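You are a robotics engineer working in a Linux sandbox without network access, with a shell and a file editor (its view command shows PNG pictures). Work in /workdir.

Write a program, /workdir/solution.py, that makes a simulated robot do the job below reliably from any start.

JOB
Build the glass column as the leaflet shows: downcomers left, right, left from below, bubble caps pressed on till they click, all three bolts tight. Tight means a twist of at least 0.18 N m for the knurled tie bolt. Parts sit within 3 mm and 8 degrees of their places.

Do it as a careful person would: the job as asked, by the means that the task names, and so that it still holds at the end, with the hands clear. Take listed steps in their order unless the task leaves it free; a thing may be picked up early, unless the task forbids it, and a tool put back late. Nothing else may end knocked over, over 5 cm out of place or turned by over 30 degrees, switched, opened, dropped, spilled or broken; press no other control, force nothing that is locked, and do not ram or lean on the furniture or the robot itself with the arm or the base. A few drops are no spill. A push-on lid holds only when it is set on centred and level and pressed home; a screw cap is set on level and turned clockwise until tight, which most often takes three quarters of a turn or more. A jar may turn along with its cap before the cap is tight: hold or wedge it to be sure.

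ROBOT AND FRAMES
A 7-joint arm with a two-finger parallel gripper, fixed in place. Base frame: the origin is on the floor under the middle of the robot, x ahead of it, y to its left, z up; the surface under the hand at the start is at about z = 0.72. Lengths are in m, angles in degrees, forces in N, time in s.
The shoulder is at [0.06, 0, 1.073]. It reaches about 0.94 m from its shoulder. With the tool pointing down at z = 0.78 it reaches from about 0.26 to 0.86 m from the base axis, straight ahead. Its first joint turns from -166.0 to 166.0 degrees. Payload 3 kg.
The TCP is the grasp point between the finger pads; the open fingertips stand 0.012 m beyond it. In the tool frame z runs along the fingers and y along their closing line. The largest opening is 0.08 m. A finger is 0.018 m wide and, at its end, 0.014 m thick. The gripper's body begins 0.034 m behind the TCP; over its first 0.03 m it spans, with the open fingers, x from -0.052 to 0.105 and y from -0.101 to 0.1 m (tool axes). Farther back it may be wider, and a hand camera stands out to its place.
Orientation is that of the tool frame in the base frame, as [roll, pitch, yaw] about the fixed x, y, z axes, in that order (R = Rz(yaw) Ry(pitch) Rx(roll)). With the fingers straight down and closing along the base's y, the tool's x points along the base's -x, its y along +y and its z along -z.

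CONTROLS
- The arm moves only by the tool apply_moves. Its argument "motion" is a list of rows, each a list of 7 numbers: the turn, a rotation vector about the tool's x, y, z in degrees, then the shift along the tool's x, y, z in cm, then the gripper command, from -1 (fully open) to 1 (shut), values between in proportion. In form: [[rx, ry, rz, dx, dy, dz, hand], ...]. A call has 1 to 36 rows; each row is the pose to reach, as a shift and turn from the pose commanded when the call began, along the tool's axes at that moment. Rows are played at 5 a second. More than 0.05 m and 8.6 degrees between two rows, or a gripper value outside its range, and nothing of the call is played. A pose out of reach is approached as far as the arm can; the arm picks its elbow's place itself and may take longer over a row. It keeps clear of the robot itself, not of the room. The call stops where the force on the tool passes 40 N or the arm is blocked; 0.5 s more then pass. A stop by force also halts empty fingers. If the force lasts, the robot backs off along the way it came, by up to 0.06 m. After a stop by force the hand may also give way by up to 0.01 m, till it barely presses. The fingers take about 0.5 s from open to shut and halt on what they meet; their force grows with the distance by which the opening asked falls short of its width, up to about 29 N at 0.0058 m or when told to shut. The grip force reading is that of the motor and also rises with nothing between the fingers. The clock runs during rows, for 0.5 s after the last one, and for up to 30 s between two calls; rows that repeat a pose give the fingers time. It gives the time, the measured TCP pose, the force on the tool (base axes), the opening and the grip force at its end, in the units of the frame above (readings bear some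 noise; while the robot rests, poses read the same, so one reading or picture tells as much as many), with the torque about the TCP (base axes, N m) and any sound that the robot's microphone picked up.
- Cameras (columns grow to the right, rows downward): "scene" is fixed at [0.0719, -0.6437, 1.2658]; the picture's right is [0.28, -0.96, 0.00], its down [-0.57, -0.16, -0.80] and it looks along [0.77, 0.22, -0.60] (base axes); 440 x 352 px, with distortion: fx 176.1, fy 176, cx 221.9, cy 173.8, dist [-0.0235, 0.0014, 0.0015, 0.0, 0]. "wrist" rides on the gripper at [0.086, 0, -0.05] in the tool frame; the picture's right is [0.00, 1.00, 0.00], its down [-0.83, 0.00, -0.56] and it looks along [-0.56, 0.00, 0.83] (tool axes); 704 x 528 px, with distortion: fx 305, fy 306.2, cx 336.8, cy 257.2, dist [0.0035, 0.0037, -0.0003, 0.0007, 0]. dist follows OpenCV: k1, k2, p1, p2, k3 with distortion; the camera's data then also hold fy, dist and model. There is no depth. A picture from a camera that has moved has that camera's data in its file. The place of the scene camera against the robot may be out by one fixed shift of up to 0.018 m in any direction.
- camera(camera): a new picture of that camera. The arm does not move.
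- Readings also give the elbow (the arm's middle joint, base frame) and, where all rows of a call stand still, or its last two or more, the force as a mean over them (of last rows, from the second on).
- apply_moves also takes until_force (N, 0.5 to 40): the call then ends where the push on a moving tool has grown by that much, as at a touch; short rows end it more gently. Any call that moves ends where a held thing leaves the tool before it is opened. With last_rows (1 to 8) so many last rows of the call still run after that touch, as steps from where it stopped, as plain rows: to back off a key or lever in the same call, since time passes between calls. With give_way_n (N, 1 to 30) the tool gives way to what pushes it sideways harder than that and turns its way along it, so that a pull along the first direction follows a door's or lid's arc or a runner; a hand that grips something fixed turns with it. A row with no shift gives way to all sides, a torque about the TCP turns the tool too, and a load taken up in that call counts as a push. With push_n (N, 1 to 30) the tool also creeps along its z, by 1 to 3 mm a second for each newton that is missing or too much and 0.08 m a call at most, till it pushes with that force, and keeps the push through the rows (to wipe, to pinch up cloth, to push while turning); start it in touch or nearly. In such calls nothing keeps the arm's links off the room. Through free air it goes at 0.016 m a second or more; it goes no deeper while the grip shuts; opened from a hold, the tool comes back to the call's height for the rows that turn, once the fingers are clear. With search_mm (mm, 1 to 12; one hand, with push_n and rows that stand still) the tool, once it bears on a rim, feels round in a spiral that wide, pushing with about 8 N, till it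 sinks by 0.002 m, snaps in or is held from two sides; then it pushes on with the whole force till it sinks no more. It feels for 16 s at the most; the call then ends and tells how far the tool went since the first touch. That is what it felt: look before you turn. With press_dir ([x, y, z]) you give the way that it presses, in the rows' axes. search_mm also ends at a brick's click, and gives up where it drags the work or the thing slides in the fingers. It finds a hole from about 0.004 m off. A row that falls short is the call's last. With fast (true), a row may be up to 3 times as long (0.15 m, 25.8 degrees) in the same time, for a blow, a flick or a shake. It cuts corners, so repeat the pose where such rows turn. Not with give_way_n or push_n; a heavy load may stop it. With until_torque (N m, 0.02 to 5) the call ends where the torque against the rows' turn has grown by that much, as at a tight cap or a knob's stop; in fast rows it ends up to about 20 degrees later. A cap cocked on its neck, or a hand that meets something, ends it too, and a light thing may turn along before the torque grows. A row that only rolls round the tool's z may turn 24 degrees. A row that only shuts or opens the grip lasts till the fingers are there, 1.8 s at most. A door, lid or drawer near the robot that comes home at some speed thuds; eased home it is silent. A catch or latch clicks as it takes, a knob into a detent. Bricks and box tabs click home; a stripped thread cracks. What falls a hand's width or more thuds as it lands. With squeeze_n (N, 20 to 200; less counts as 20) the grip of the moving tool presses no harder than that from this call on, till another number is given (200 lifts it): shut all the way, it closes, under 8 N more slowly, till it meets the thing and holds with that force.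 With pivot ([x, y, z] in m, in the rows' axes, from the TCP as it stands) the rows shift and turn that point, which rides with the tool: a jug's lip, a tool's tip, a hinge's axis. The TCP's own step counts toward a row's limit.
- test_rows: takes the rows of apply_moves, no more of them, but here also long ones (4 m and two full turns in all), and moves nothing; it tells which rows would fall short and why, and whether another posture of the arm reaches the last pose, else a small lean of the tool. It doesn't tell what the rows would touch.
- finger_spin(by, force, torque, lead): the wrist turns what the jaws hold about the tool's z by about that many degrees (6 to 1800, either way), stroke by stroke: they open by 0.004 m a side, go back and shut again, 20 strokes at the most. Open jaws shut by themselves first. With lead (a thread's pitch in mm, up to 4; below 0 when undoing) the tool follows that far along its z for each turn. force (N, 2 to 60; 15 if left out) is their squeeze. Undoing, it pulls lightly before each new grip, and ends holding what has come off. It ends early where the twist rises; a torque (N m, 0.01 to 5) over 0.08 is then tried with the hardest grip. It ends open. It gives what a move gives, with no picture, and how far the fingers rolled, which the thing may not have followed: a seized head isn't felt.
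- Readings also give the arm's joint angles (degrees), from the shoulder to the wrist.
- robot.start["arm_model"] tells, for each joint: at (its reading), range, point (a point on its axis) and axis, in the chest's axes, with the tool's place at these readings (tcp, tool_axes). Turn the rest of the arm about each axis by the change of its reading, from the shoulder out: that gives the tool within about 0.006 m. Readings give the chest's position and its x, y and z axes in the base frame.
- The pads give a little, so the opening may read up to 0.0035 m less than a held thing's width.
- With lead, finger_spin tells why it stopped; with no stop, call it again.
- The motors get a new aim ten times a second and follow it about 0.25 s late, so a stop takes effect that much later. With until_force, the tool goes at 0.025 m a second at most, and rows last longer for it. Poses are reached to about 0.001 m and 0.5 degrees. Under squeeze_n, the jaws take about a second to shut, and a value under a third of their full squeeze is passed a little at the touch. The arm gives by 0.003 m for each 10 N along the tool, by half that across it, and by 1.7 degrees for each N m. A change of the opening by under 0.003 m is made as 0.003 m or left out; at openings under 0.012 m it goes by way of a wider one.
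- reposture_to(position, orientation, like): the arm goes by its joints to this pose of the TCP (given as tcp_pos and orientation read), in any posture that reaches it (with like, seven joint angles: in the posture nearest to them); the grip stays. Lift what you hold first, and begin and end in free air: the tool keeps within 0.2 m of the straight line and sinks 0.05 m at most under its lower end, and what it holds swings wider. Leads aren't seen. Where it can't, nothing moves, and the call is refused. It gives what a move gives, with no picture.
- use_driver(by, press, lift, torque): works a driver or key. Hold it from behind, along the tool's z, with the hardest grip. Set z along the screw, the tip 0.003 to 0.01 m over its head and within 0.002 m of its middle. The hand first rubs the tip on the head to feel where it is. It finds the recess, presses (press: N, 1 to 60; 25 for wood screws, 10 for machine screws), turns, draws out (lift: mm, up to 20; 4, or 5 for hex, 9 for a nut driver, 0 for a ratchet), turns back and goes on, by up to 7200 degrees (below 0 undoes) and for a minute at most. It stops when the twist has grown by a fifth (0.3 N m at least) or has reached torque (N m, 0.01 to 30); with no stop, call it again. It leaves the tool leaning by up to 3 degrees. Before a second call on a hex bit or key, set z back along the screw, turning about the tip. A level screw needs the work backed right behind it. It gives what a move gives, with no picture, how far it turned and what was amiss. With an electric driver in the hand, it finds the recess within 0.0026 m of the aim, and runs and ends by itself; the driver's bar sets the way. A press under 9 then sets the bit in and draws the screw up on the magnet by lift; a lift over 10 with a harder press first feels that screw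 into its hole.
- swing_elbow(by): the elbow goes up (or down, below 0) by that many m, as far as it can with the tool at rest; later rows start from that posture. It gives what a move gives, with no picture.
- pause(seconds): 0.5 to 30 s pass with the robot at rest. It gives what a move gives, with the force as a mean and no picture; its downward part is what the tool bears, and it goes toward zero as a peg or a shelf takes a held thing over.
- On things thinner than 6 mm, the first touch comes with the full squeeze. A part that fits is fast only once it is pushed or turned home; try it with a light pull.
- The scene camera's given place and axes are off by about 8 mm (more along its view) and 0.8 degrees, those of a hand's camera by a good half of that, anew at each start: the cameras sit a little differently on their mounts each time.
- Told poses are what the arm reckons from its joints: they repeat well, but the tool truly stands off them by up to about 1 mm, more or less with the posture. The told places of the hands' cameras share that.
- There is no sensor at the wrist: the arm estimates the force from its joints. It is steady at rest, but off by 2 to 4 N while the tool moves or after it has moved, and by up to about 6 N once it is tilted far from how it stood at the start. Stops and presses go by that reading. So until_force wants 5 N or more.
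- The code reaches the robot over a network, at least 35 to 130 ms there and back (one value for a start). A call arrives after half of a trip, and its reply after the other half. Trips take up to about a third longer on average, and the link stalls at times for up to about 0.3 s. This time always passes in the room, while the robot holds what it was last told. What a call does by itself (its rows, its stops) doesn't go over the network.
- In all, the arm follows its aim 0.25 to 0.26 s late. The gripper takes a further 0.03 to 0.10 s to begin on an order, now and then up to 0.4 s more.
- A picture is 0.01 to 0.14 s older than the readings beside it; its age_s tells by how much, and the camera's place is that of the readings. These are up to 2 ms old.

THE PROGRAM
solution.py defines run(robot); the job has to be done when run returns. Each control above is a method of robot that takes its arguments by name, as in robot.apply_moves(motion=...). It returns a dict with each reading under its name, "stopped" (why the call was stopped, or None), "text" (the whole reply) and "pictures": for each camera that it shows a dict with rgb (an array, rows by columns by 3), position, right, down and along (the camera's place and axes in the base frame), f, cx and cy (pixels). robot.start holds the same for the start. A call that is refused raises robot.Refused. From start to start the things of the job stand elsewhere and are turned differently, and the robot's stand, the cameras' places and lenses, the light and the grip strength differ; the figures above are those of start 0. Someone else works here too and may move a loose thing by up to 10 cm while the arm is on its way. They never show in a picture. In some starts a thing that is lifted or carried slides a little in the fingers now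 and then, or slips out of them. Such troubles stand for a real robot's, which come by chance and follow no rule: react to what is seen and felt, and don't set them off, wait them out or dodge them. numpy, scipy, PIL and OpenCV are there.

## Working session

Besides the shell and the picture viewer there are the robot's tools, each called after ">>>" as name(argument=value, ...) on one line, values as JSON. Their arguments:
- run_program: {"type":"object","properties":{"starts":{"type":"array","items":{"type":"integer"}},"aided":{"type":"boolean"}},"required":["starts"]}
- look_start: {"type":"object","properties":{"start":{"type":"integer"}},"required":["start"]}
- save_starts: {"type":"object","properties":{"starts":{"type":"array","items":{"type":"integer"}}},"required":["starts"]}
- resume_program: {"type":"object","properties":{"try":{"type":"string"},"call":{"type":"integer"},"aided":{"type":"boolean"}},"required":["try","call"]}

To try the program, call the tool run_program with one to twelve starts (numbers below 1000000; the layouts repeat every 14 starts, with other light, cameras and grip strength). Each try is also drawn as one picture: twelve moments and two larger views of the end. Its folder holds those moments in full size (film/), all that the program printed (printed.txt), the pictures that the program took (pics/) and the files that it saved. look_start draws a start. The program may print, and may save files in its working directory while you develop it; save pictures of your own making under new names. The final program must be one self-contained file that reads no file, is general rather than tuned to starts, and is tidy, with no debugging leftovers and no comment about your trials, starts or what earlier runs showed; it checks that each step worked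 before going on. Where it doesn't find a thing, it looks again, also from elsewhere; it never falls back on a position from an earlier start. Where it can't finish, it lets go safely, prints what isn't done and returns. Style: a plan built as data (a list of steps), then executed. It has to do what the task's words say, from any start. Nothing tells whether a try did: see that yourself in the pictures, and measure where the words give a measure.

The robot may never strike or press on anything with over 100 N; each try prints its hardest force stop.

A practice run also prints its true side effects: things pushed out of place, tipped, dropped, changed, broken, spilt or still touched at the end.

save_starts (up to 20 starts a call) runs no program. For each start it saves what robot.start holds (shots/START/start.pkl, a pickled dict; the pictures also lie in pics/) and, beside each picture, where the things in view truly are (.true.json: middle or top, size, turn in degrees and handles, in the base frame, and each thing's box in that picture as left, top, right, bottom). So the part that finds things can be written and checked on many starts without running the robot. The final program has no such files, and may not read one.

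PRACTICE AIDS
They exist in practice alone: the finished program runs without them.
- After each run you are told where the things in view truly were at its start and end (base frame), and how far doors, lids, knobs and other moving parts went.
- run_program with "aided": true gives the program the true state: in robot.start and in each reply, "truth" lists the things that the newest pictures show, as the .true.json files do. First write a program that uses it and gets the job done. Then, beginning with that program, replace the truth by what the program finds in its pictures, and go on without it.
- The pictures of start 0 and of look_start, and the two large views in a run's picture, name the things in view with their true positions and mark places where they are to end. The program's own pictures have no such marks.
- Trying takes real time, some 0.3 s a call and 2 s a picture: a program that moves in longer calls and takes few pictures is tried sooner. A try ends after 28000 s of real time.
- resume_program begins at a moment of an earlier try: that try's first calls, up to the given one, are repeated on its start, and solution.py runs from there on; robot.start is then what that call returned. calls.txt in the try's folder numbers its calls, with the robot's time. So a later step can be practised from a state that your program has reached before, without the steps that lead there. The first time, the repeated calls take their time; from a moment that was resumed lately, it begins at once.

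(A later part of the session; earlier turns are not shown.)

View /tmp/s.png

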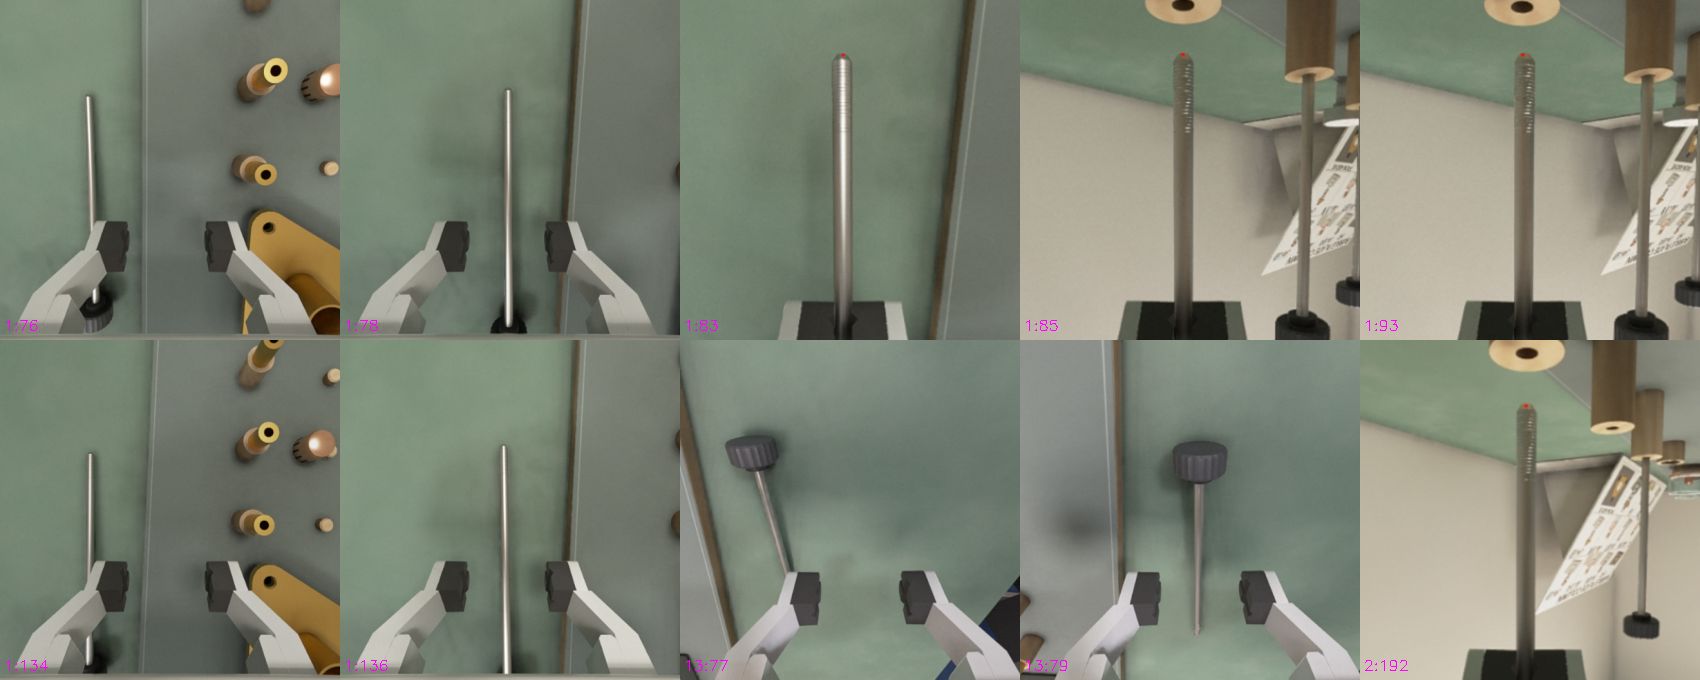

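```bash
cd /workdir; ls; ls src dev; wc -l src/*.py solution.py /tmp/solution_044.py; cat build.py
```

```text
__pycache__
build.py
dev
pics
runs
shots
solution.py
src
start0
tab.py
dev:
boltq.py
bt.sh
cal.pkl
cal0.py
common.py
doubt.py
drop.py
ed.py
hook.py
layouts.py
lg.py
lib0.py
lib1.py
mont.py
moved.py
multi.py
mv.py
pc.py
pr.sh
rp.py
slides.py
st.py
t_b0.py
t_b1.py
t_b2.py
t_big.py
t_bolt.py
t_cal.py
t_cap.py
t_cap2.py
t_cap3.py
t_dbg.py
t_dim.py
t_ex.py
t_find.py
t_held.py
t_ih.py
t_ih2.py
t_ih3.py
t_ly.py
t_mc.py
t_mc2.py
t_miss.py
t_plan.py
t_shape.py
t_sv.py
tq.py
tr.py
turn.py
vis.py

src:
a_head.py
b_kit.py
c_view.py
d_find.py
e_arm.py
f_plan.py
g_job.py
   104 src/a_head.py
   171 src/b_kit.py
   230 src/c_view.py
   202 src/d_find.py
   145 src/e_arm.py
   169 src/f_plan.py
   522 src/g_job.py
  1626 solution.py
  1451 /tmp/solution_044.py
  4620 total
"""build.py dev [RUN 'step title' [STEPS]] | final"""
import glob,sys,re,pickle,base64
s=''.join(open(f).read() for f in sorted(glob.glob('/workdir/src/[a-z]_*.py')))
if sys.argv[1]=='final':
    s=''.join(l for l in s.splitlines(True) if not l.rstrip().endswith('# dev'))
else:
    r=None;n=99
    if len(sys.argv)==3: n=int(sys.argv[2])
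    if len(sys.argv)>3:
        c=[c for c in pickle.load(open(f'/workdir/runs/{sys.argv[2]}/cps.pkl','rb')).values() if c['next']==sys.argv[3]][0]
        r=base64.b64encode(pickle.dumps([c])).decode(); print('resume at call',c['n'])
        if len(sys.argv)>4: n=int(sys.argv[4])
    s+=open('/workdir/dev/hook.py').read()+f'RESUME={r!r}\nSTEPS={n}\n'
compile(s,'solution.py','exec'); open('/workdir/solution.py','w').write(s); print(len(s.splitlines()),'lines')
```

```bash
cd /workdir; diff -ru /tmp/src_044 src | head -500
```

```text
diff -ru /tmp/src_044/b_kit.py src/b_kit.py
--- /tmp/src_044/b_kit.py	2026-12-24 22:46:16.155465228 +0000
+++ src/b_kit.py	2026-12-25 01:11:06.014771392 +0000
@@ -89,7 +89,7 @@
         """The thing upright, if its tilt is less than doubt, or flat on its side if it nearly is; otherwise None."""
         if self.tilt < doubt:
             return self.pointed(UP)
-        return self.pointed(level(self.axes[:, 2])) if abs(self.tilt - 90) < 5 + doubt else None
+        return self.pointed(level(self.axes[:, 2])) if 90 in self.shape.tilts and abs(self.tilt - 90) < 5 + doubt else None
 
 
 TABLE = 0.72
@@ -97,6 +97,7 @@
 STEEL = [(-70, -85, 16), (80, -85, 16), (80, 85, 16), (-70, 85, 16)]
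 LOBES = circle(52, 3)
 DOWNCOMER_OFFSET = 18
+BOLT_LYING = 86.6  # the tilt of a bolt that rests on its knob and its tip
 
 FOOT = Shape(
     "foot", drums=[(0, 35, 16, 20), (24.7, 26.6, 20, 25)], face=(0, 35, 20, WARM), period=360,
diff -ru /tmp/src_044/d_find.py src/d_find.py
--- /tmp/src_044/d_find.py	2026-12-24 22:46:16.155421718 +0000
+++ src/d_find.py	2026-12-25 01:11:06.017233232 +0000
@@ -13,14 +13,20 @@
     return view.read(cv2.erode(free, None), view.project(points), cv2.INTER_NEAREST) * unit(view.eye - points)[..., 2]
 
 
-def spots(views, grid, face, count, covers=()):
-    """The points of a level grid around which the pictures look most like a face."""
-    inner, outer, _, cue = face
+def from_above(views, grid, covers):
+    """The colours of a level grid, each from the steepest view of it, and how steep that view is."""
     steep, rgb = np.zeros(grid.shape[:2]), np.zeros(grid.shape, np.float32)
     for view in views:
         here = steepness(view, grid, covers)
         rgb[here > steep] = view.colour(grid)[here > steep]
         steep = np.maximum(steep, here)
+    return rgb, steep
+
+
+def spots(views, grid, face, count, covers=()):
+    """The points of a level grid around which the pictures look most like a face."""
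+    inner, outer, _, cue = face
+    rgb, steep = from_above(views, grid, covers)
     lightness, shown = np.log(rgb.mean(-1) + 10), (steep > 0).astype(np.float32)
     tone = {WARM: warmth(rgb) + 0.4 * lightness, LIGHT: lightness, DARK: -lightness}[cue]
     band = max(4, (outer - inner) / 3)
@@ -104,6 +110,48 @@
     return recognise(views, best_turn(views, fit, 3), others) if shape is FLANGE else fit
 
 
+def rod_like(view, points, axes):
+    """How much points look as if they lay on a bolt's shank that runs along axes."""
+    side = 0.005 * unit(np.cross(axes, view.eye - points))
+    left, middle, right = (view.colour(points + sign * side) for sign in (-1, 0, 1))
+    strength = np.maximum(np.minimum(norm(middle - left), norm(middle - right)) - norm(left - right) / 2, 0)
+    return strength / (strength + 20) * view.shows(points)
+
+
+def streaks(views, grid, count, covers):
+    """The ends of the thin, light lines on a level grid that look most like a bolt's shank."""
+    rgb, steep = from_above(views, grid, covers)
+    thin = cv2.morphologyEx(np.log(rgb.mean(-1) + 10), cv2.MORPH_TOPHAT, np.ones((7, 7), np.uint8))
+    thin = np.minimum(thin, 0.15) * (cv2.erode(steep, np.ones((7, 7), np.uint8)) > 0)
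+    halves, merits = np.rint(circle(50, 144)[:72, :2]).astype(int), []
+    for row, column in halves.tolist():
+        line = cv2.line(np.zeros((101, 101), np.float32), (50 - column, 50 - row), (50 + column, 50 + row), 1)
+        merits.append(cv2.filter2D(thin, -1, line / line.sum(), borderType=cv2.BORDER_CONSTANT))
+    merit = np.max(merits, 0)
+    peaks = merit == cv2.dilate(merit, np.ones((41, 41), np.uint8))
+    reach = halves[np.argmax(merits, 0)[peaks]] @ (grid[[1, 0], [0, 1]] - grid[0, 0])
+    return np.stack([grid[peaks] - reach, grid[peaks] + reach], 1)[np.argsort(-merit[peaks])[:count]]
+
+
+def bolt_along(views, ends, others=()):
+    """The best fit of a lying bolt whose shank the first view sees between two ends."""
+    side = unit(np.cross(ends[1] - ends[0], UP))
+    tries = [[end + (views[0].eye - end) * rise + side * aside
+              for rise, aside in product(np.arange(-0.06, 0.12, 0.015), np.arange(-4, 5, 2) * MM)] for end in ends]
+    first, last = np.transpose(list(product(*tries)), (1, 0, 2))
+    best = sum(rod_like(view, np.linspace(first, last, 16), last - first) for view in views).sum(0).argmax()
+    middle, axis, fits = (first[best] + last[best]) / 2, unit(last[best] - first[best]), []
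+    along = np.arange(-163, 164) * MM
+    profile = np.max([rod_like(view, middle + along[:, None] * axis, axis) for view in views], 0)
+    middle = middle + axis * along[np.convolve(profile, np.ones(165), "same").argmax()]
+    for way in (axis, -axis):
+        fit = Thing(BOLT, middle - 0.083 * way, turn_onto(UP, way))
+        for span in (12, 0):
+            fit = locate(views, fit, [3, 3, 8, 3, 3, 0], span, fit.axes, fit.middle, others)
+        fits.append(fit)
+    return max(fits, key=lambda fit: fit.score)
+
+
 def find(views, board, shape, count, known):
     """Up to count things of a shape that the views show on or near the board, apart from the known ones."""
     own = board.holders_of.get(shape, [])
@@ -132,7 +180,10 @@
     if shape is not BOLT:  # a bolt stands nowhere but in a holder
         places = showing(shape.face) + places
     accept([standing_at(near, shape, spot, others) for spot, near in worth_a_look(places)])
-    if len(found) < count:
+    if len(found) < count and shape is BOLT:
+        lines = chain(*(streaks(views, board.grid(CELL, 0.18) + UP * z, 2, covers) for z in (0.002, 0.02)))
+        accept([bolt_along(near, ends, others) for ends in lines if (near := views_of(views, ends.mean(0), 4, tall))])
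+    elif len(found) < count:
         places = worth_a_look(places)[:6] + (worth_a_look(showing(shape.flank))[:3] if shape.flank else [])
         accept([tilted_at(near, board, shape, spot, tilt, others) for spot, near in places for tilt in shape.tilts])
     return found
diff -ru /tmp/src_044/f_plan.py src/f_plan.py
--- /tmp/src_044/f_plan.py	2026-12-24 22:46:16.155483548 +0000
+++ src/f_plan.py	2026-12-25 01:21:39.396470419 +0000
@@ -13,11 +13,12 @@
 
 
 def grip_width(thing, pose):
-    """How wide a thing is between the fingers: from end to end, across a downcomer's stem, or across its handle."""
+    """How wide a thing is between the fingers: from end to end, across a thin stem, or across its handle."""
     if abs(thing.axes[:, 2] @ pose.axes[:, 1]) > 0.7:
         return thing.shape.height
-    if thing.shape is DOWNCOMER and thing.local(pose.point(z=PAD))[2] < 0.01:
-        return 2 * DOWNCOMER.drums[0][1] * MM
+    _, radius, _, length = thing.shape.drums[0]
+    if thing.shape in (DOWNCOMER, BOLT) and thing.local(pose.point(z=PAD))[2] < (length - 6) * MM:
+        return 2 * radius * MM
     return thing.shape.grip[0] * MM
 
 
@@ -38,6 +39,9 @@
 def styles_for(thing, goal):
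     """The ways to hold a thing for a goal, the best first. If it is only to be laid elsewhere, any hold will do."""
     shape, styles = thing.shape, []
+    if thing.fallen and shape is BOLT:
+        holds = product((90, -90), (0.12, 0.08, 0.05, 0.02)) if goal.fallen else [(55, 0.08), (60, 0.08)]
+        return sorted(Style(20 * (0.12 - height), lean, height) for lean, height in holds)
     most = 90 if thing.fallen else shape.grip[2]
     for lean in range(-most, most + 1, 5):
         dip = 0.005 * (np.cos(np.radians(lean)) - 1) + 0.009 * abs(np.sin(np.radians(lean)))  # of leaning fingertips
@@ -97,7 +101,7 @@
         pose = Pose(thing.point(z=style.height) + axes @ [style.aside, 0, -PAD], axes)
         tips = pose.at + corners(finger_boxes(open_for(thing, pose))).reshape(-1, 3) @ axes.T
         ground = max(self.board.ground(thing.top), thing.skin[:, 2].min())
-        return pose.raised(np.clip(ground + 0.0015 - tips[:, 2].min(), 0, 0.006))
+        return pose.raised(np.clip(ground + 0.0015 - tips[:, 2].min(), 0, 0.003 if thing.shape is BOLT else 0.006))
 
     def cost(self, pose, opening):
         """How awkward a pose is; infinite where the hand can't be."""
@@ -135,10 +139,10 @@
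         self.least = least  # dev
         return best
 
-    def second_view(self, first, opening):
+    def second_view(self, first, opening, sideways=False):
         """A pose near the first from which the camera sees the same place from another direction."""
         ahead, aside = -unit(level(first.axes[:, 0])), unit(level(first.axes[:, 1]))
-        for shift in (0.07 * ahead, 0.06 * aside, -0.06 * aside, 0.035 * ahead, -0.05 * ahead):
+        for shift in (0.07 * ahead, 0.06 * aside, -0.06 * aside, 0.035 * ahead, -0.05 * ahead)[sideways:]:
             pose = first.shifted(shift + 0.02 * UP)
             if self.arm.reaches(pose) and self.clear(self.arm.between(first, pose, 0.012), opening, margin=0.004):
                 return pose
@@ -149,14 +153,17 @@
 
         One that is upside down is tipped only so far that it falls on its side, or else just moved.
         """
-        tilts = [max(thing.shape.tilts[0], thing.tilt - (73 if thing.shape is THERMOMETER else 62))] + [180] * (thing.tilt > 170)
+        shape = thing.shape
+        tilt = BOLT_LYING if shape is BOLT else max(shape.tilts[0], thing.tilt - (73 if shape is THERMOMETER else 62))
         grid = self.board.grid(0.03, 0).reshape(-1, 3)
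-        flat = np.ptp(self.board.ground(grid[:, None] + circle(0.035, 8)), axis=1) == 0
-        grid = grid[flat & (norm((grid - self.arm.shoulder)[:, :2]) < 0.74)]
-        roomiest = grid[np.argsort(-cKDTree(self.tops[:, :2]).query(grid[:, :2])[0])][:3]
-        for tilt, spot, angle in product(tilts, roomiest, range(0, 360, 45)):
-            place = Thing(thing.shape, thing.at, yawed(angle) @ rot([0, tilt, 0]))
-            place = place.shifted(spot - place.middle)
+        grid = grid[norm((grid - self.arm.shoulder)[:, :2]) < 0.74]
+        lines = grid[:, None, None] + circle(max(shape.height / 2 - 0.02, 0), 8)[:, None] * np.linspace(-1, 1, 9)[:, None]
+        flat = np.ptp(self.board.ground(lines[..., None, :] + circle(0.035, 8)), axis=(2, 3)) == 0
+        room = cKDTree(self.tops[:, :2]).query(lines[..., :2])[0].min(-1) * flat
+        roomiest = np.argsort(-room, axis=0, kind="stable")[:3]
+        for tilt, spots_by_way, way in product([tilt] + [180] * (thing.tilt > 170), roomiest, range(8)):
+            place = Thing(shape, thing.at, yawed(45 * way) @ rot([0, tilt, 0]))
+            place = place.shifted(grid[spots_by_way[way]] - place.middle)
             yield place.raised(-self.board.lift(place))
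 
 
diff -ru /tmp/src_044/g_job.py src/g_job.py
--- /tmp/src_044/g_job.py	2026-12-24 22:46:16.155439578 +0000
+++ src/g_job.py	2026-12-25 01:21:24.223031834 +0000
@@ -110,7 +110,7 @@
 
     def at_rest(self, thing):
         """A thing with the tilt that follows from what it stands on; None if only the pictures can tell."""
-        if thing.shape is BOLT:
+        if thing.shape is BOLT and not thing.fallen:
             holes = [holder.at for holder in self.board.holders_of[BOLT]] + [self.thread(lobe) for lobe in LOBES]
             for hole in holes:
                 if norm(level(hole - thing.top)) < 0.008:
@@ -157,7 +157,7 @@
         """Looks closely at a loose thing, ending above the pose to grasp it; returns it as it is now."""
         self.arm.opening = max(open_for(thing, grasp), 0.04)
         near = grasp.raised(0.035)
-        self.travel(self.room(thing).second_view(near, self.arm.opening))
+        self.travel(self.room(thing).second_view(near, self.arm.opening, sideways=thing.shape is BOLT and thing.fallen))
         views = [self.arm.look()]
         self.arm.go(near)
         views.append(self.arm.look())
@@ -222,6 +222,9 @@
         if not self.holds():
             raise Trouble(f"the fingers did not close on the {thing.shape.name}")
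         arm.go(arm.aim.raised(0.05 if thing.shape is BOLT else 0.025), step=0.012)
+        if thing.shape is BOLT and thing.fallen:  # out from under the flange
+            out = min((level(point - self.built["foot"].at) for point in np.linspace(thing.at, thing.top)), key=norm)
+            arm.go(arm.aim.shifted(unit(out) * max(0.095 - norm(out), 0)), step=0.012)
         self.check_hold()
 
     def check_hold(self):
@@ -301,18 +304,24 @@
         self.arm.go(self.arm.aim.raised(0.035), step=0.015)
 
     def set_down(self, place, like):
-        self.insert(place, like, 0.045 if place.shape is BOLT else 0.016, 0.004)
-        self.loose.append(self.in_hand())
+        depth, drop = (0.045, self.board.lift(place)) if place.shape is BOLT and not place.fallen else (0.016, 0)
+        self.insert(place, like, depth - drop, 0.004)
+        self.loose.append(self.in_hand().raised(-drop))
         self.release()
 
+    def in_free_holder(self, bolt):
+        """A bolt as it would be half way down the holder that has the most room around it."""
+        places = [Thing(BOLT, holder.middle) for holder in self.board.holders_of[BOLT]]
+        return max(places, key=lambda place: min(norm(level(place.at - other.at)) for other in self.things(bolt)))
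+
     def way(self, thing, goal):
         """Where a thing goes next, and the tool's poses to take it and put it there; None if the hand can't get at it.
 
-        A thing that lies awkwardly is first laid down in the open.
+        A thing that lies awkwardly is first laid down in the open, and a lying bolt is stood in a holder.
         """
         room, places = self.room(thing), [goal]
         if thing.fallen:
-            goal = goal.raised(EARLY)
+            goal = self.in_free_holder(thing) if thing.shape is BOLT else goal.raised(EARLY)
             places = chain([goal], (place for place in room.free_places(thing) if place.tilt > 100 or room.transfer(place, goal)))
         for place in places:
             if poses := room.transfer(thing, place):
@@ -334,7 +343,7 @@
             if way := self.way(thing, goal):
                 place, grasp, like = way
                 self.take(thing, grasp)
-                if not place.fallen:
+                if norm(level(place.at - goal.at)) < MM:
                     return place, like
                 self.set_down(place, like)
         raise Trouble(f"the hand can't get at the {goal.shape.name}")
```

```bash
cd /workdir; cat src/a_head.py src/b_kit.py
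```

```text
"""Builds the bubble plate column with a fixed arm, a two-finger hand and its wrist camera."""
from collections import Counter
from dataclasses import dataclass, field, replace
from functools import cached_property
from itertools import chain, product, takewhile

import cv2
import numpy as np
from scipy.spatial import cKDTree
from scipy.spatial.transform import Rotation

UP = np.array([0.0, 0.0, 1.0])
MM = 0.001


class Trouble(Exception):
    """A step did not work."""


def rot(vector):
    return Rotation.from_rotvec(vector, degrees=True).as_matrix()


def rotvec(matrix):
    return Rotation.from_matrix(matrix).as_rotvec(degrees=True)


def yawed(angle):
    return rot(UP * angle)


def toward(angle):
    return np.array([np.cos(np.radians(angle)), np.sin(np.radians(angle)), 0.0])


def bearing(vector):
    return float(np.degrees(np.arctan2(vector[1], vector[0])))


def wrap(angle, period=360.0):
    return (angle + period / 2) % period - period / 2


def norm(vector):
    return np.linalg.norm(vector, axis=-1)


def unit(vector):
    return vector / np.maximum(norm(vector), 1e-12)[..., None]


def level(point, z=0.0):
    return np.array([point[0], point[1], z])


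def angle_between(a, b):
    return float(np.degrees(np.arccos(np.clip(unit(a) @ unit(b), -1, 1))))


def turn_onto(a, b):
    """The smallest rotation that takes one direction to another."""
    return rot(unit(np.cross(a, b)) * angle_between(a, b))


def circle(radius, count):
    angles = np.linspace(0, 2 * np.pi, count, endpoint=False)
    return radius * np.stack([np.cos(angles), np.sin(angles), 0 * angles], -1)


class Placed:
    """Anything with an origin (at) and axes."""

    def point(self, x=0.0, y=0.0, z=0.0):
        return self.at + self.axes @ [x, y, z]

    def local(self, points):
        return (points - self.at) @ self.axes

    def spun(self, angle):
        return replace(self, axes=self.axes @ yawed(angle))

    def shifted(self, shift):
        return replace(self, at=self.at + shift)

    def raised(self, height):
        return self.shifted(UP * height)

    def turned(self, turn, pivot):
        return replace(self, at=pivot + turn @ (self.at - pivot), axes=turn @ self.axes)

    def seen_from(self, frame):
        return replace(self, at=frame.local(self.at), axes=frame.axes.T @ self.axes)

    def carried_by(self, frame):
        return replace(self, at=frame.point(*self.at), axes=frame.axes @ self.axes)


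@dataclass(eq=False)
class Pose(Placed):
    """The TCP and the tool's axes."""
    at: np.ndarray
    axes: np.ndarray


# ---------------------------------------------------------------- the kit

ANY, DARK, LIGHT, WARM, COOL = range(5)  # how the inside of an edge differs from its outside


@dataclass(eq=False)
class Shape:
    """A piece of the kit in mm, z up from its lowest point as it stands."""
    name: str
    drums: list                                 # solid: (inner radius, outer radius, from z, to z)
    rings: list = field(default_factory=list)   # round edges: (radius, z, cue[, x, y])
    sides: list = field(default_factory=list)   # flanks of cylinders: (radius, from z, to z, cue)
    lines: list = field(default_factory=list)   # straight edges, anticlockwise: (from, to, cue)
    face: tuple = ()                            # what catches the eye: (inner radius, outer radius, z, cue)
    flank: tuple = ()                           # the same when it has fallen, if that is another feature
    grip: tuple = ()                            # where it is held: (width, z, the most that the hand may lean)
    period: float = 0.0                         # the turn after which it looks the same; 0 if round
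    upright: float = 1.5                        # the tilt below which pictures can't tell it from upright
    tilts: tuple = (18,)                        # how it may lie, flat on the ground first, or lean
    clear: bool = False                         # its own body hides none of its edges
    evident: float = 0.45                       # the share of its edges that it has to show from afar

    @property
    def height(self):
        return max(drum[3] for drum in self.drums) * MM

    @property
    def radius(self):
        return max(drum[1] for drum in self.drums) * MM

    @cached_property
    def extent(self):
        """How far it reaches from its axis."""
        return norm(self.skin[:, :2]).max()

    @cached_property
    def skin(self):
        """Points (m) on its outside."""
        rims = [circle(outer, int(8 + 2 * outer)) + UP * z for _, outer, low, high in self.drums
                for z in np.linspace(low, high, 2 + int((high - low) / 12))]
        return np.vstack(rims + [np.linspace(start, end, 30) for start, end, _ in self.lines]) * MM


@dataclass(eq=False)
class Thing(Placed):
    """A shape somewhere, and the share of its edges that the pictures bore out."""
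    shape: Shape
    at: np.ndarray
    axes: np.ndarray = field(default_factory=lambda: np.eye(3))
    score: float = 0.0

    @property
    def skin(self):
        return self.at + self.shape.skin @ self.axes.T

    @property
    def top(self):
        return self.point(z=self.shape.height)

    @property
    def middle(self):
        return self.point(z=self.shape.height / 2)

    @property
    def tilt(self):
        return angle_between(self.axes[:, 2], UP)

    @property
    def fallen(self):
        return self.tilt > 40

    @property
    def yaw(self):
        return bearing(self.axes[:, 0])

    @property
    def handle(self):
        return self.point(z=self.shape.grip[1] * MM)

    @property
    def flipped(self):
        return self.turned(rot(180 * self.axes[:, 0]), self.handle if self.shape is THERMOMETER else self.middle)

    def pointed(self, axis):
        """The thing swung about its handle until it points along an axis."""
        return self.turned(turn_onto(self.axes[:, 2], axis), self.handle)

    def settled(self, doubt):
        """The thing upright, if its tilt is less than doubt, or flat on its side if it nearly is; otherwise None."""
        if self.tilt < doubt:
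            return self.pointed(UP)
        return self.pointed(level(self.axes[:, 2])) if 90 in self.shape.tilts and abs(self.tilt - 90) < 5 + doubt else None


TABLE = 0.72
BOARD = np.array([(-0.12, -0.42, -0.012), (0.18, 0.42, 0.0)])  # corners, from the middle of the foot
STEEL = [(-70, -85, 16), (80, -85, 16), (80, 85, 16), (-70, 85, 16)]
LOBES = circle(52, 3)
DOWNCOMER_OFFSET = 18
BOLT_LYING = 86.6  # the tilt of a bolt that rests on its knob and its tip

FOOT = Shape(
    "foot", drums=[(0, 35, 16, 20), (24.7, 26.6, 20, 25)], face=(0, 35, 20, WARM), period=360,
    rings=[(35, 20, WARM), (35, 16, WARM)],
    lines=[(STEEL[k - 1], STEEL[k], ANY) for k in range(4)])
GLASS = Shape(
    "glass", drums=[(27, 30, 0, 34)], face=(26, 31, 34, LIGHT), grip=(60, 19, 45), clear=True,
    rings=[(29.7, 33.8, LIGHT), (27.1, 33.8, DARK), (29.8, 1.1, LIGHT), (26.9, 1.1, DARK)])
PLATE = Shape(
    "plate", face=(0, 30, 8, WARM), grip=(12, 19.5, 25), period=360, evident=0.3,
    drums=[(24.9, 26.6, 0, 11), (24.7, 25.5, 11, 13), (24, 29.8, 5, 8), (0, 25, 5, 6), (0, 6, 6, 20.5), (0, 4.3, 20.5, 22)],
    rings=[(29.9, 8, WARM), (29.8, 5, WARM), (26.6, 8, COOL), (25, 8, WARM), (24.7, 13, WARM), (4.3, 22, DARK),
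           (5.3, 8, ANY, DOWNCOMER_OFFSET, 0), (4.1, 6, COOL, DOWNCOMER_OFFSET, 0)])
DOWNCOMER = Shape(
    "downcomer", drums=[(0, 4, 0, 16), (0, 6, 16, 32)], face=(0, 6, 28, WARM), grip=(12, 28, 45),
    upright=3, tilts=(90, 18), evident=0.65,
    rings=[(6, 32, ANY), (2.8, 32, DARK), (3.6, 0.4, WARM)], sides=[(6, 17, 31, WARM), (4, 2, 15, WARM)])
CAP = Shape(
    "cap", drums=[(6.1, 9.8, 0, 15), (0, 9, 15, 16.6), (0, 5, 16.6, 18)], face=(0, 10, 16, WARM), grip=(20, 12, 45),
    upright=12, tilts=(90, 18, 150), evident=0.42,
    rings=[(9.2, 16.6, WARM), (9.7, 0, WARM), (6.1, 0.6, DARK)], sides=[(9.9, 1, 15, WARM)])
FLANGE = Shape(
    "flange", drums=[(24.9, 26.6, 0, 5), (0, 37, 5, 10), (10.5, 13.5, 10, 34.5), (11.2, 12.3, 34.5, 36)],
    face=(0, 45, 10, WARM), grip=(27, 24, 30), period=120, evident=0.65,
    rings=[(11.1, 36, ANY)] + [(4.5, 10, ANY, x, y) for x, y, _ in LOBES], sides=[(13.4, 11, 34, ANY)],
    lines=[tuple(lobe + 12 * toward(120 * k - 60) + UP * 10 for lobe in LOBES[[k - 1, k]]) + (ANY,) for k in range(3)])
BOLT = Shape(
    "bolt", drums=[(0, 3, 0, 166), (0, 12.7, 166, 178)], face=(0, 13, 176, DARK), grip=(26, 173, 45),
    upright=0.7, tilts=(),
    rings=[(12.8, 177.7, DARK), (12.7, 166.5, DARK)], sides=[(12.9, 167, 177, DARK), (2.7, 4, 160, ANY)])
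THERMOMETER = Shape(
    "thermometer", drums=[(0, 10, 0, 19), (0, 13, 19, 25), (0, 20.8, 25, 38)],
    face=(0, 17, 38, LIGHT), flank=(0, 8, 22, LIGHT), grip=(42, 30.5, 45), period=360, tilts=(65, 18, 90, 180),
    rings=[(19, 38, LIGHT), (20.8, 37.5, ANY), (20.8, 25.3, ANY), (9, 0.3, LIGHT)],
    sides=[(20.9, 26, 37, ANY), (10, 2, 18, LIGHT)],
    lines=[((3, -0.7, 38), (13, -0.7, 38), DARK), ((13, 0.7, 38), (3, 0.7, 38), DARK)])

HOLDERS = {  # for each part: the drum of its holders, and their places on the board (m from the middle of the foot)
    PLATE: ((0, 16, 0, 12), [(-0.05, 0.17), (0.04, 0.17), (0.13, 0.17)]),
    FLANGE: ((0, 16, 0, 12), [(-0.005, -0.345)]),
    DOWNCOMER: ((4.5, 9, 0, 18), [(-0.045, -0.15), (-0.045, -0.205), (-0.045, -0.26)]),
    CAP: ((0, 5, 0, 6), [(0.015, -0.15), (0.015, -0.205), (0.015, -0.26)]),
    BOLT: ((3.5, 9, 0, 45), [(0.13, -0.16), (0.13, -0.245), (0.13, -0.33)]),
    THERMOMETER: ((10.5, 15, 0, 22), [(0.13, 0.0)])}


class Board:
    """The board that the kit comes on, placed by the foot as it first stands."""

    def __init__(self, foot):
        self.frame = foot
        self.holders_of = {part: [Thing(Shape("holder", [drum]), foot.point(x, y)) for x, y in places]
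                           for part, (drum, places) in HOLDERS.items()}
        self.holders = sum(self.holders_of.values(), [])
        self.leaflet = np.array([foot.point(0.2 + 0.18 * up, y, 0.27 * up - 0.012)
                                 for up in np.linspace(0, 1, 16) for y in np.linspace(0.08, 0.49, 20)])

    def ground(self, points):
        """The height of the board or the table under each point."""
        local = self.frame.local(points)[..., :2]
        return self.frame.at[2] + BOARD[0, 2] * ((local < BOARD[0, :2]) | (local > BOARD[1, :2])).any(-1)

    def lift(self, thing):
        """How far a thing is above the ground."""
        return float((thing.skin[:, 2] - self.ground(thing.skin)).min())

    def grid(self, step, beyond):
        x, y = np.meshgrid(*(np.arange(low - beyond, high + beyond, step) for low, high in BOARD.T[:2]))
        return self.frame.at + np.stack([x, y, 0 * x], -1) @ self.frame.axes.T
```

```bash
cd /workdir; cat src/c_view.py
```

```text
# ---------------------------------------------------------------- pictures

def finger_boxes(opening):
    """The fingers as boxes (low corner, high corner) in the tool frame."""
    half = opening / 2
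    steps = [(0.009, half, half + 0.0155, -0.007, 0.012),
             (0.010, half + 0.007, half + 0.021, -0.018, -0.007),
             (0.011, half + 0.008, half + 0.027, -0.034, -0.018)]
    return ([[(-x, y0, z0), (x, y1, z1)] for x, y0, y1, z0, z1 in steps]
            + [[(-x, -y1, z0), (x, -y0, z1)] for x, y0, y1, z0, z1 in steps])


def corners(boxes):
    pick = np.array([[i, j, k] for i in (0, 1) for j in (0, 1) for k in (0, 1)])
    return np.array(boxes)[:, pick, np.arange(3)]


class View:
    """A picture of the wrist camera, whose mount is a shift (mm) and a turn (degrees) off its place (lens) on the tool."""

    def __init__(self, picture, lens, mount, pose, opening):
        self.picture, self.pose, self.opening = picture, pose, opening
        self.rgb = cv2.GaussianBlur(np.asarray(picture["rgb"], np.float32), (0, 0), 0.7)
        left, _, right = np.linalg.svd(np.array([picture["right"], picture["down"], picture["along"]]).T)
        self.told = pose.point(*lens), left @ right
        self.mount(mount)
        self.mask_hand()

    def mount(self, mount):
        self.eye = self.told[0] + self.told[1] @ mount[:3] * MM
        self.axes = self.told[1] @ rot(mount[3:])

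    def mask_hand(self):
        self.free = np.zeros(self.rgb.shape[:2], np.uint8)
        self.free[5:-5, 5:-5] = 1
        for box in corners(finger_boxes(self.opening) + [[(-0.02, -0.1, -0.05), (0.02, 0.1, -0.034)]]):
            outline = cv2.convexHull(self.project(self.pose.at + box @ self.pose.axes.T).astype(np.int32))
            cv2.fillConvexPoly(self.free, outline, 0)
            cv2.polylines(self.free, [outline], True, 0, 5)

    def project(self, points):
        """Pixel coordinates of base-frame points; what is behind the lens falls outside the picture."""
        picture, local = self.picture, (points - self.eye) @ self.axes
        depth = np.maximum(local[..., 2], 1e-6)
        x, y = np.clip(local[..., 0] / depth, -4, 4), np.clip(local[..., 1] / depth, -4, 4)
        k1, k2, p1, p2, k3 = picture.get("dist", (0, 0, 0, 0, 0))
        r = x * x + y * y
        gain = 1 + r * (k1 + r * (k2 + r * k3))
        column = picture["f"] * (x * gain + 2 * p1 * x * y + p2 * (r + 2 * x * x)) + picture["cx"]
        row = picture.get("fy", picture["f"]) * (y * gain + p1 * (r + 2 * y * y) + 2 * p2 * x * y) + picture["cy"]
        return np.stack([column, row], -1) - 0.5

    @staticmethod
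    def read(image, pixels, method=cv2.INTER_LINEAR):
        flat = pixels.reshape(-1, 2).astype(np.float32)
        padded = np.resize(flat, (len(flat) // 1024 + 1, 1024, 2))
        values = cv2.remap(image, padded, None, method).reshape(-1, *image.shape[2:])
        return values[:len(flat)].reshape(*pixels.shape[:-1], *image.shape[2:])

    def colour(self, points):
        return self.read(self.rgb, self.project(points))

    def shows(self, points):
        return self.read(self.free, self.project(points), cv2.INTER_NEAREST) > 0


def warmth(rgb):
    return (rgb[..., 0] - rgb[..., 2]) / (abs(rgb.mean(-1)) + 10)


def inside(shape, points, margin=0.15):
    """Which points (mm, in the shape's frame) lie in its body."""
    radius, z = np.hypot(points[..., 0], points[..., 1]), points[..., 2]
    return np.any([(radius > (inner + margin if inner else -1)) & (radius < outer - margin)
                   & (z > low - 0.01) & (z < high - 0.01) for inner, outer, low, high in shape.drums], 0)


def outline(thing, view, others=()):
    """The edges of a thing that a view shows: points (m, its own frame), tangents, outward directions, cues."""
    shape, eye = thing.shape, (view.eye - thing.at) @ thing.axes / MM
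    edges = []
    for radius, z, cue, *centre in shape.rings:
        out = circle(1, int(16 + 2 * radius))
        edges.append((out * radius + [*(centre or (0, 0)), z], np.cross(UP, out), out, cue))
    for radius, low, high, cue in shape.sides:
        if norm(eye[:2]) > 2 * radius:
            for sign in (-1, 1):
                out = toward(bearing(eye) + sign * np.degrees(np.arccos(radius / norm(eye[:2]))))
                edges.append((out * radius + np.linspace(UP * low, UP * high, int(5 + (high - low) / 5)), UP, out, cue))
    for start, end, cue in shape.lines:
        along = unit(np.subtract(end, start))
        count = int(np.clip(norm(np.subtract(end, start)) / 3, 12, 32))
        edges.append((np.linspace(start, end, count)[1:-1], along, np.cross(along, UP), cue))
    points, tangents, outs = (np.vstack([np.broadcast_to(edge[k], edge[0].shape) for edge in edges]) for k in range(3))
    cues = np.concatenate([np.full(len(edge[0]), edge[3]) for edge in edges])
    rays = points[:, None] + unit(eye - points)[:, None] * np.geomspace(0.6, 70, 36)[:, None]
    seen = view.shows(thing.at + points * MM @ thing.axes.T)
    for other in (thing, *others):
        if not other.shape.clear and norm(other.middle - thing.middle) < 0.06 + thing.shape.height / 2:
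            seen &= ~inside(other.shape, ((thing.at - other.at) / MM + rays @ thing.axes.T) @ other.axes).any(1)
    return points[seen] * MM, tangents[seen], outs[seen], cues[seen]


def edge_pixels(thing, view, points, tangents, outs):
    """Where edges fall in the picture, and their outward normals there."""
    pixels, ahead, beyond = (view.project(thing.at + (points + 1e-4 * step) @ thing.axes.T) for step in (0, tangents, outs))
    normals = unit(ahead - pixels)[:, ::-1] * [1, -1]
    return pixels, normals * np.where(((beyond - pixels) * normals).sum(1) < 0, -1, 1)[:, None]


def edge_profiles(view, pixels, normals, cues, reach):
    """Along each normal, in half pixels: the strength of an edge there, and whether it is of the expected kind."""
    offsets = np.arange(-2 * np.ceil(reach) - 4, 2 * np.ceil(reach) + 5) / 2
    rgb = view.read(view.rgb, pixels[:, None] + offsets[:, None] * normals[:, None], cv2.INTER_CUBIC)
    strength = norm(rgb[:, 4:-2] - rgb[:, 2:-4])
    lighter = (rgb[:, 2:-4] - rgb[:, 4:-2]).sum(-1)
    warmer = warmth(rgb[:, :-6]) - warmth(rgb[:, 6:])
    fitting = np.choose(cues[:, None], [True, lighter < 0, lighter > 0, warmer > 0.07, warmer < -0.07])
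    return offsets[3:-3], strength, fitting


def nearest_edges(view, pixels, normals, cues, reach):
    """How far along each normal the picture has the edge; nan where it has none."""
    offsets, strength, fitting = edge_profiles(view, pixels, normals, cues, reach)
    before, here, after = strength[:, :-2], strength[:, 1:-1], strength[:, 2:]
    peaks = (here >= after) & (here > before) & (here > 4) & fitting[:, 1:-1]
    merit = peaks * np.sqrt(here) * np.exp(-(offsets[1:-1] / reach) ** 2)
    best = np.arange(len(pixels)), merit.argmax(1)
    fraction = (before[best] - after[best]) / np.minimum(before[best] - 2 * here[best] + after[best], -1e-6) / 4
    return np.where(merit[best] > 0, offsets[1:-1][best[1]] + fraction, np.nan)


def adjust(views, pose_of, spread, reaches=(3, 2, 2), start=None, others=()):
    """Fits the parameters of pose_of (prior: zero, give or take spread) to the edges in the views.

    Returns them and the thing, scored by the share of its edges that the pictures bear out.
    """
    spread = np.array(spread, float)
    values = np.zeros(len(spread)) if start is None else np.array(start, float)
    free, score = np.flatnonzero(spread), 0.0
    for reach in reaches:
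        slopes, misses = [], []
        for view in views:
            thing = pose_of(values)
            points, tangents, outs, cues = outline(thing, view, others)
            if len(points) < 8:
                continue
            pixels, normals = edge_pixels(thing, view, points, tangents, outs)
            grain = max(1.0, view.picture["f"] * 0.55 * MM / norm(thing.top - view.eye))
            misses.append(nearest_edges(view, pixels, normals, cues, reach * grain) / grain)
            columns = []
            for nudge in np.eye(len(values))[free] * 0.01:
                moved = pose_of(values + nudge)
                columns.append(((view.project(moved.at + points @ moved.axes.T) - pixels) * normals).sum(1) / 0.01)
            slopes.append(np.transpose(columns) / grain)
        if not misses:
            break
        slopes, misses = np.vstack(slopes), np.concatenate(misses)
        found, misses, step = ~np.isnan(misses), np.nan_to_num(misses), np.zeros(len(free))
        for _ in range(8):
            weighted = slopes.T * found / (1 + ((misses - slopes @ step) / (reach / 4)) ** 2)
            step = np.linalg.solve(weighted @ slopes + np.diag(spread[free] ** -2),
                                   weighted @ misses - values[free] / spread[free] ** 2)
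        values[free] += step
        score = float(np.mean(found & (abs(misses - slopes @ step) < 1.0)))
    return values, replace(pose_of(values), score=score)


def best_shift(views, thing, directions, span, others=()):
    """The shift (mm along two directions, up to span) at which a thing's edges match the pictures best."""
    steps = np.linspace(-span, span, 2 * int(np.clip(span * 2, 6, 25)) + 1)
    shifts = np.stack(np.meshgrid(steps, steps), -1).reshape(-1, 2)
    merit = np.zeros(len(shifts))
    for view in views:
        points, tangents, outs, cues = outline(thing, view, others)
        if len(points) < 8:
            continue
        pixels, normals = edge_pixels(thing, view, points, tangents, outs)
        local, moves = (thing.at + points @ thing.axes.T - view.eye) @ view.axes, shifts * MM @ directions @ view.axes
        along = ((local[:, :2] * normals).sum(1) + moves[:, :2] @ normals.T) / np.maximum(local[:, 2] + moves[:, 2:], 0.02)
        along = view.picture["f"] * (along - along[len(shifts) // 2])
        offsets, strength, fitting = edge_profiles(view, pixels, normals, cues, abs(along).max() + 1)
        strength = (strength * fitting)[np.arange(len(points)), np.rint((along - offsets[0]) * 2).astype(int)]
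        merit += (strength / (strength + 15)).sum(1)
    return shifts[np.argmax(merit - 1e-6 * norm(shifts))]


def best_turn(views, thing, reach, others=()):
    """A thing turned about its own axis to where its holes, corners or marks match the pictures best."""
    marks = replace(thing.shape, rings=[ring for ring in thing.shape.rings if ring[3:]], sides=[])

    def merit(angle):
        turned, total = replace(thing.spun(angle), shape=marks), 0.0
        for view in views:
            points, tangents, outs, cues = outline(turned, view, others)
            if len(points):
                _, strength, fitting = edge_profiles(view, *edge_pixels(turned, view, points, tangents, outs), cues, reach)
                strength = np.minimum((strength * fitting).max(1), np.median((strength * fitting).max(1)))
                total += ((strength - 5) / (strength + 15)).sum()
        return total

    return thing.spun(max(np.arange(0, thing.shape.period, 4), key=merit, default=0))


def displaced(thing, frame, pivot, change):
    """A thing shifted (mm) along and turned (degrees) about the axes of a frame at a pivot."""
    return thing.turned(rot(frame @ change[3:]), pivot).shifted(frame @ change[:3] * MM)


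def locate(views, thing, spread, span=0, frame=np.eye(3), pivot=None, others=()):
    """Refines a thing's pose; spread tells how far it may be off in shift (mm) and turn (degrees)."""
    pivot = thing.at if pivot is None else pivot
    start = np.zeros(6)
    if span:
        loosest = np.argsort(spread[:3])[1:]
        start[loosest] = best_shift(views, thing, frame.T[loosest], span, others)
    return adjust(views, lambda change: displaced(thing, frame, pivot, change), spread, start=start, others=others)[1]


def calibrate(views, foot):
    """The camera's mount and the foot's pose that best explain several views of the foot."""
    def pose_of(values):
        for view in views:
            view.mount(values[:6])
        return displaced(foot, np.eye(3), foot.at, values[6:])

    values, foot = adjust(views, pose_of, [5, 5, 5, 0.6, 0.6, 0.6, 8, 8, 2, 0, 0, 3], (24, 18, 12, 8, 5, 3, 2, 2))
    return values[:6], foot
```

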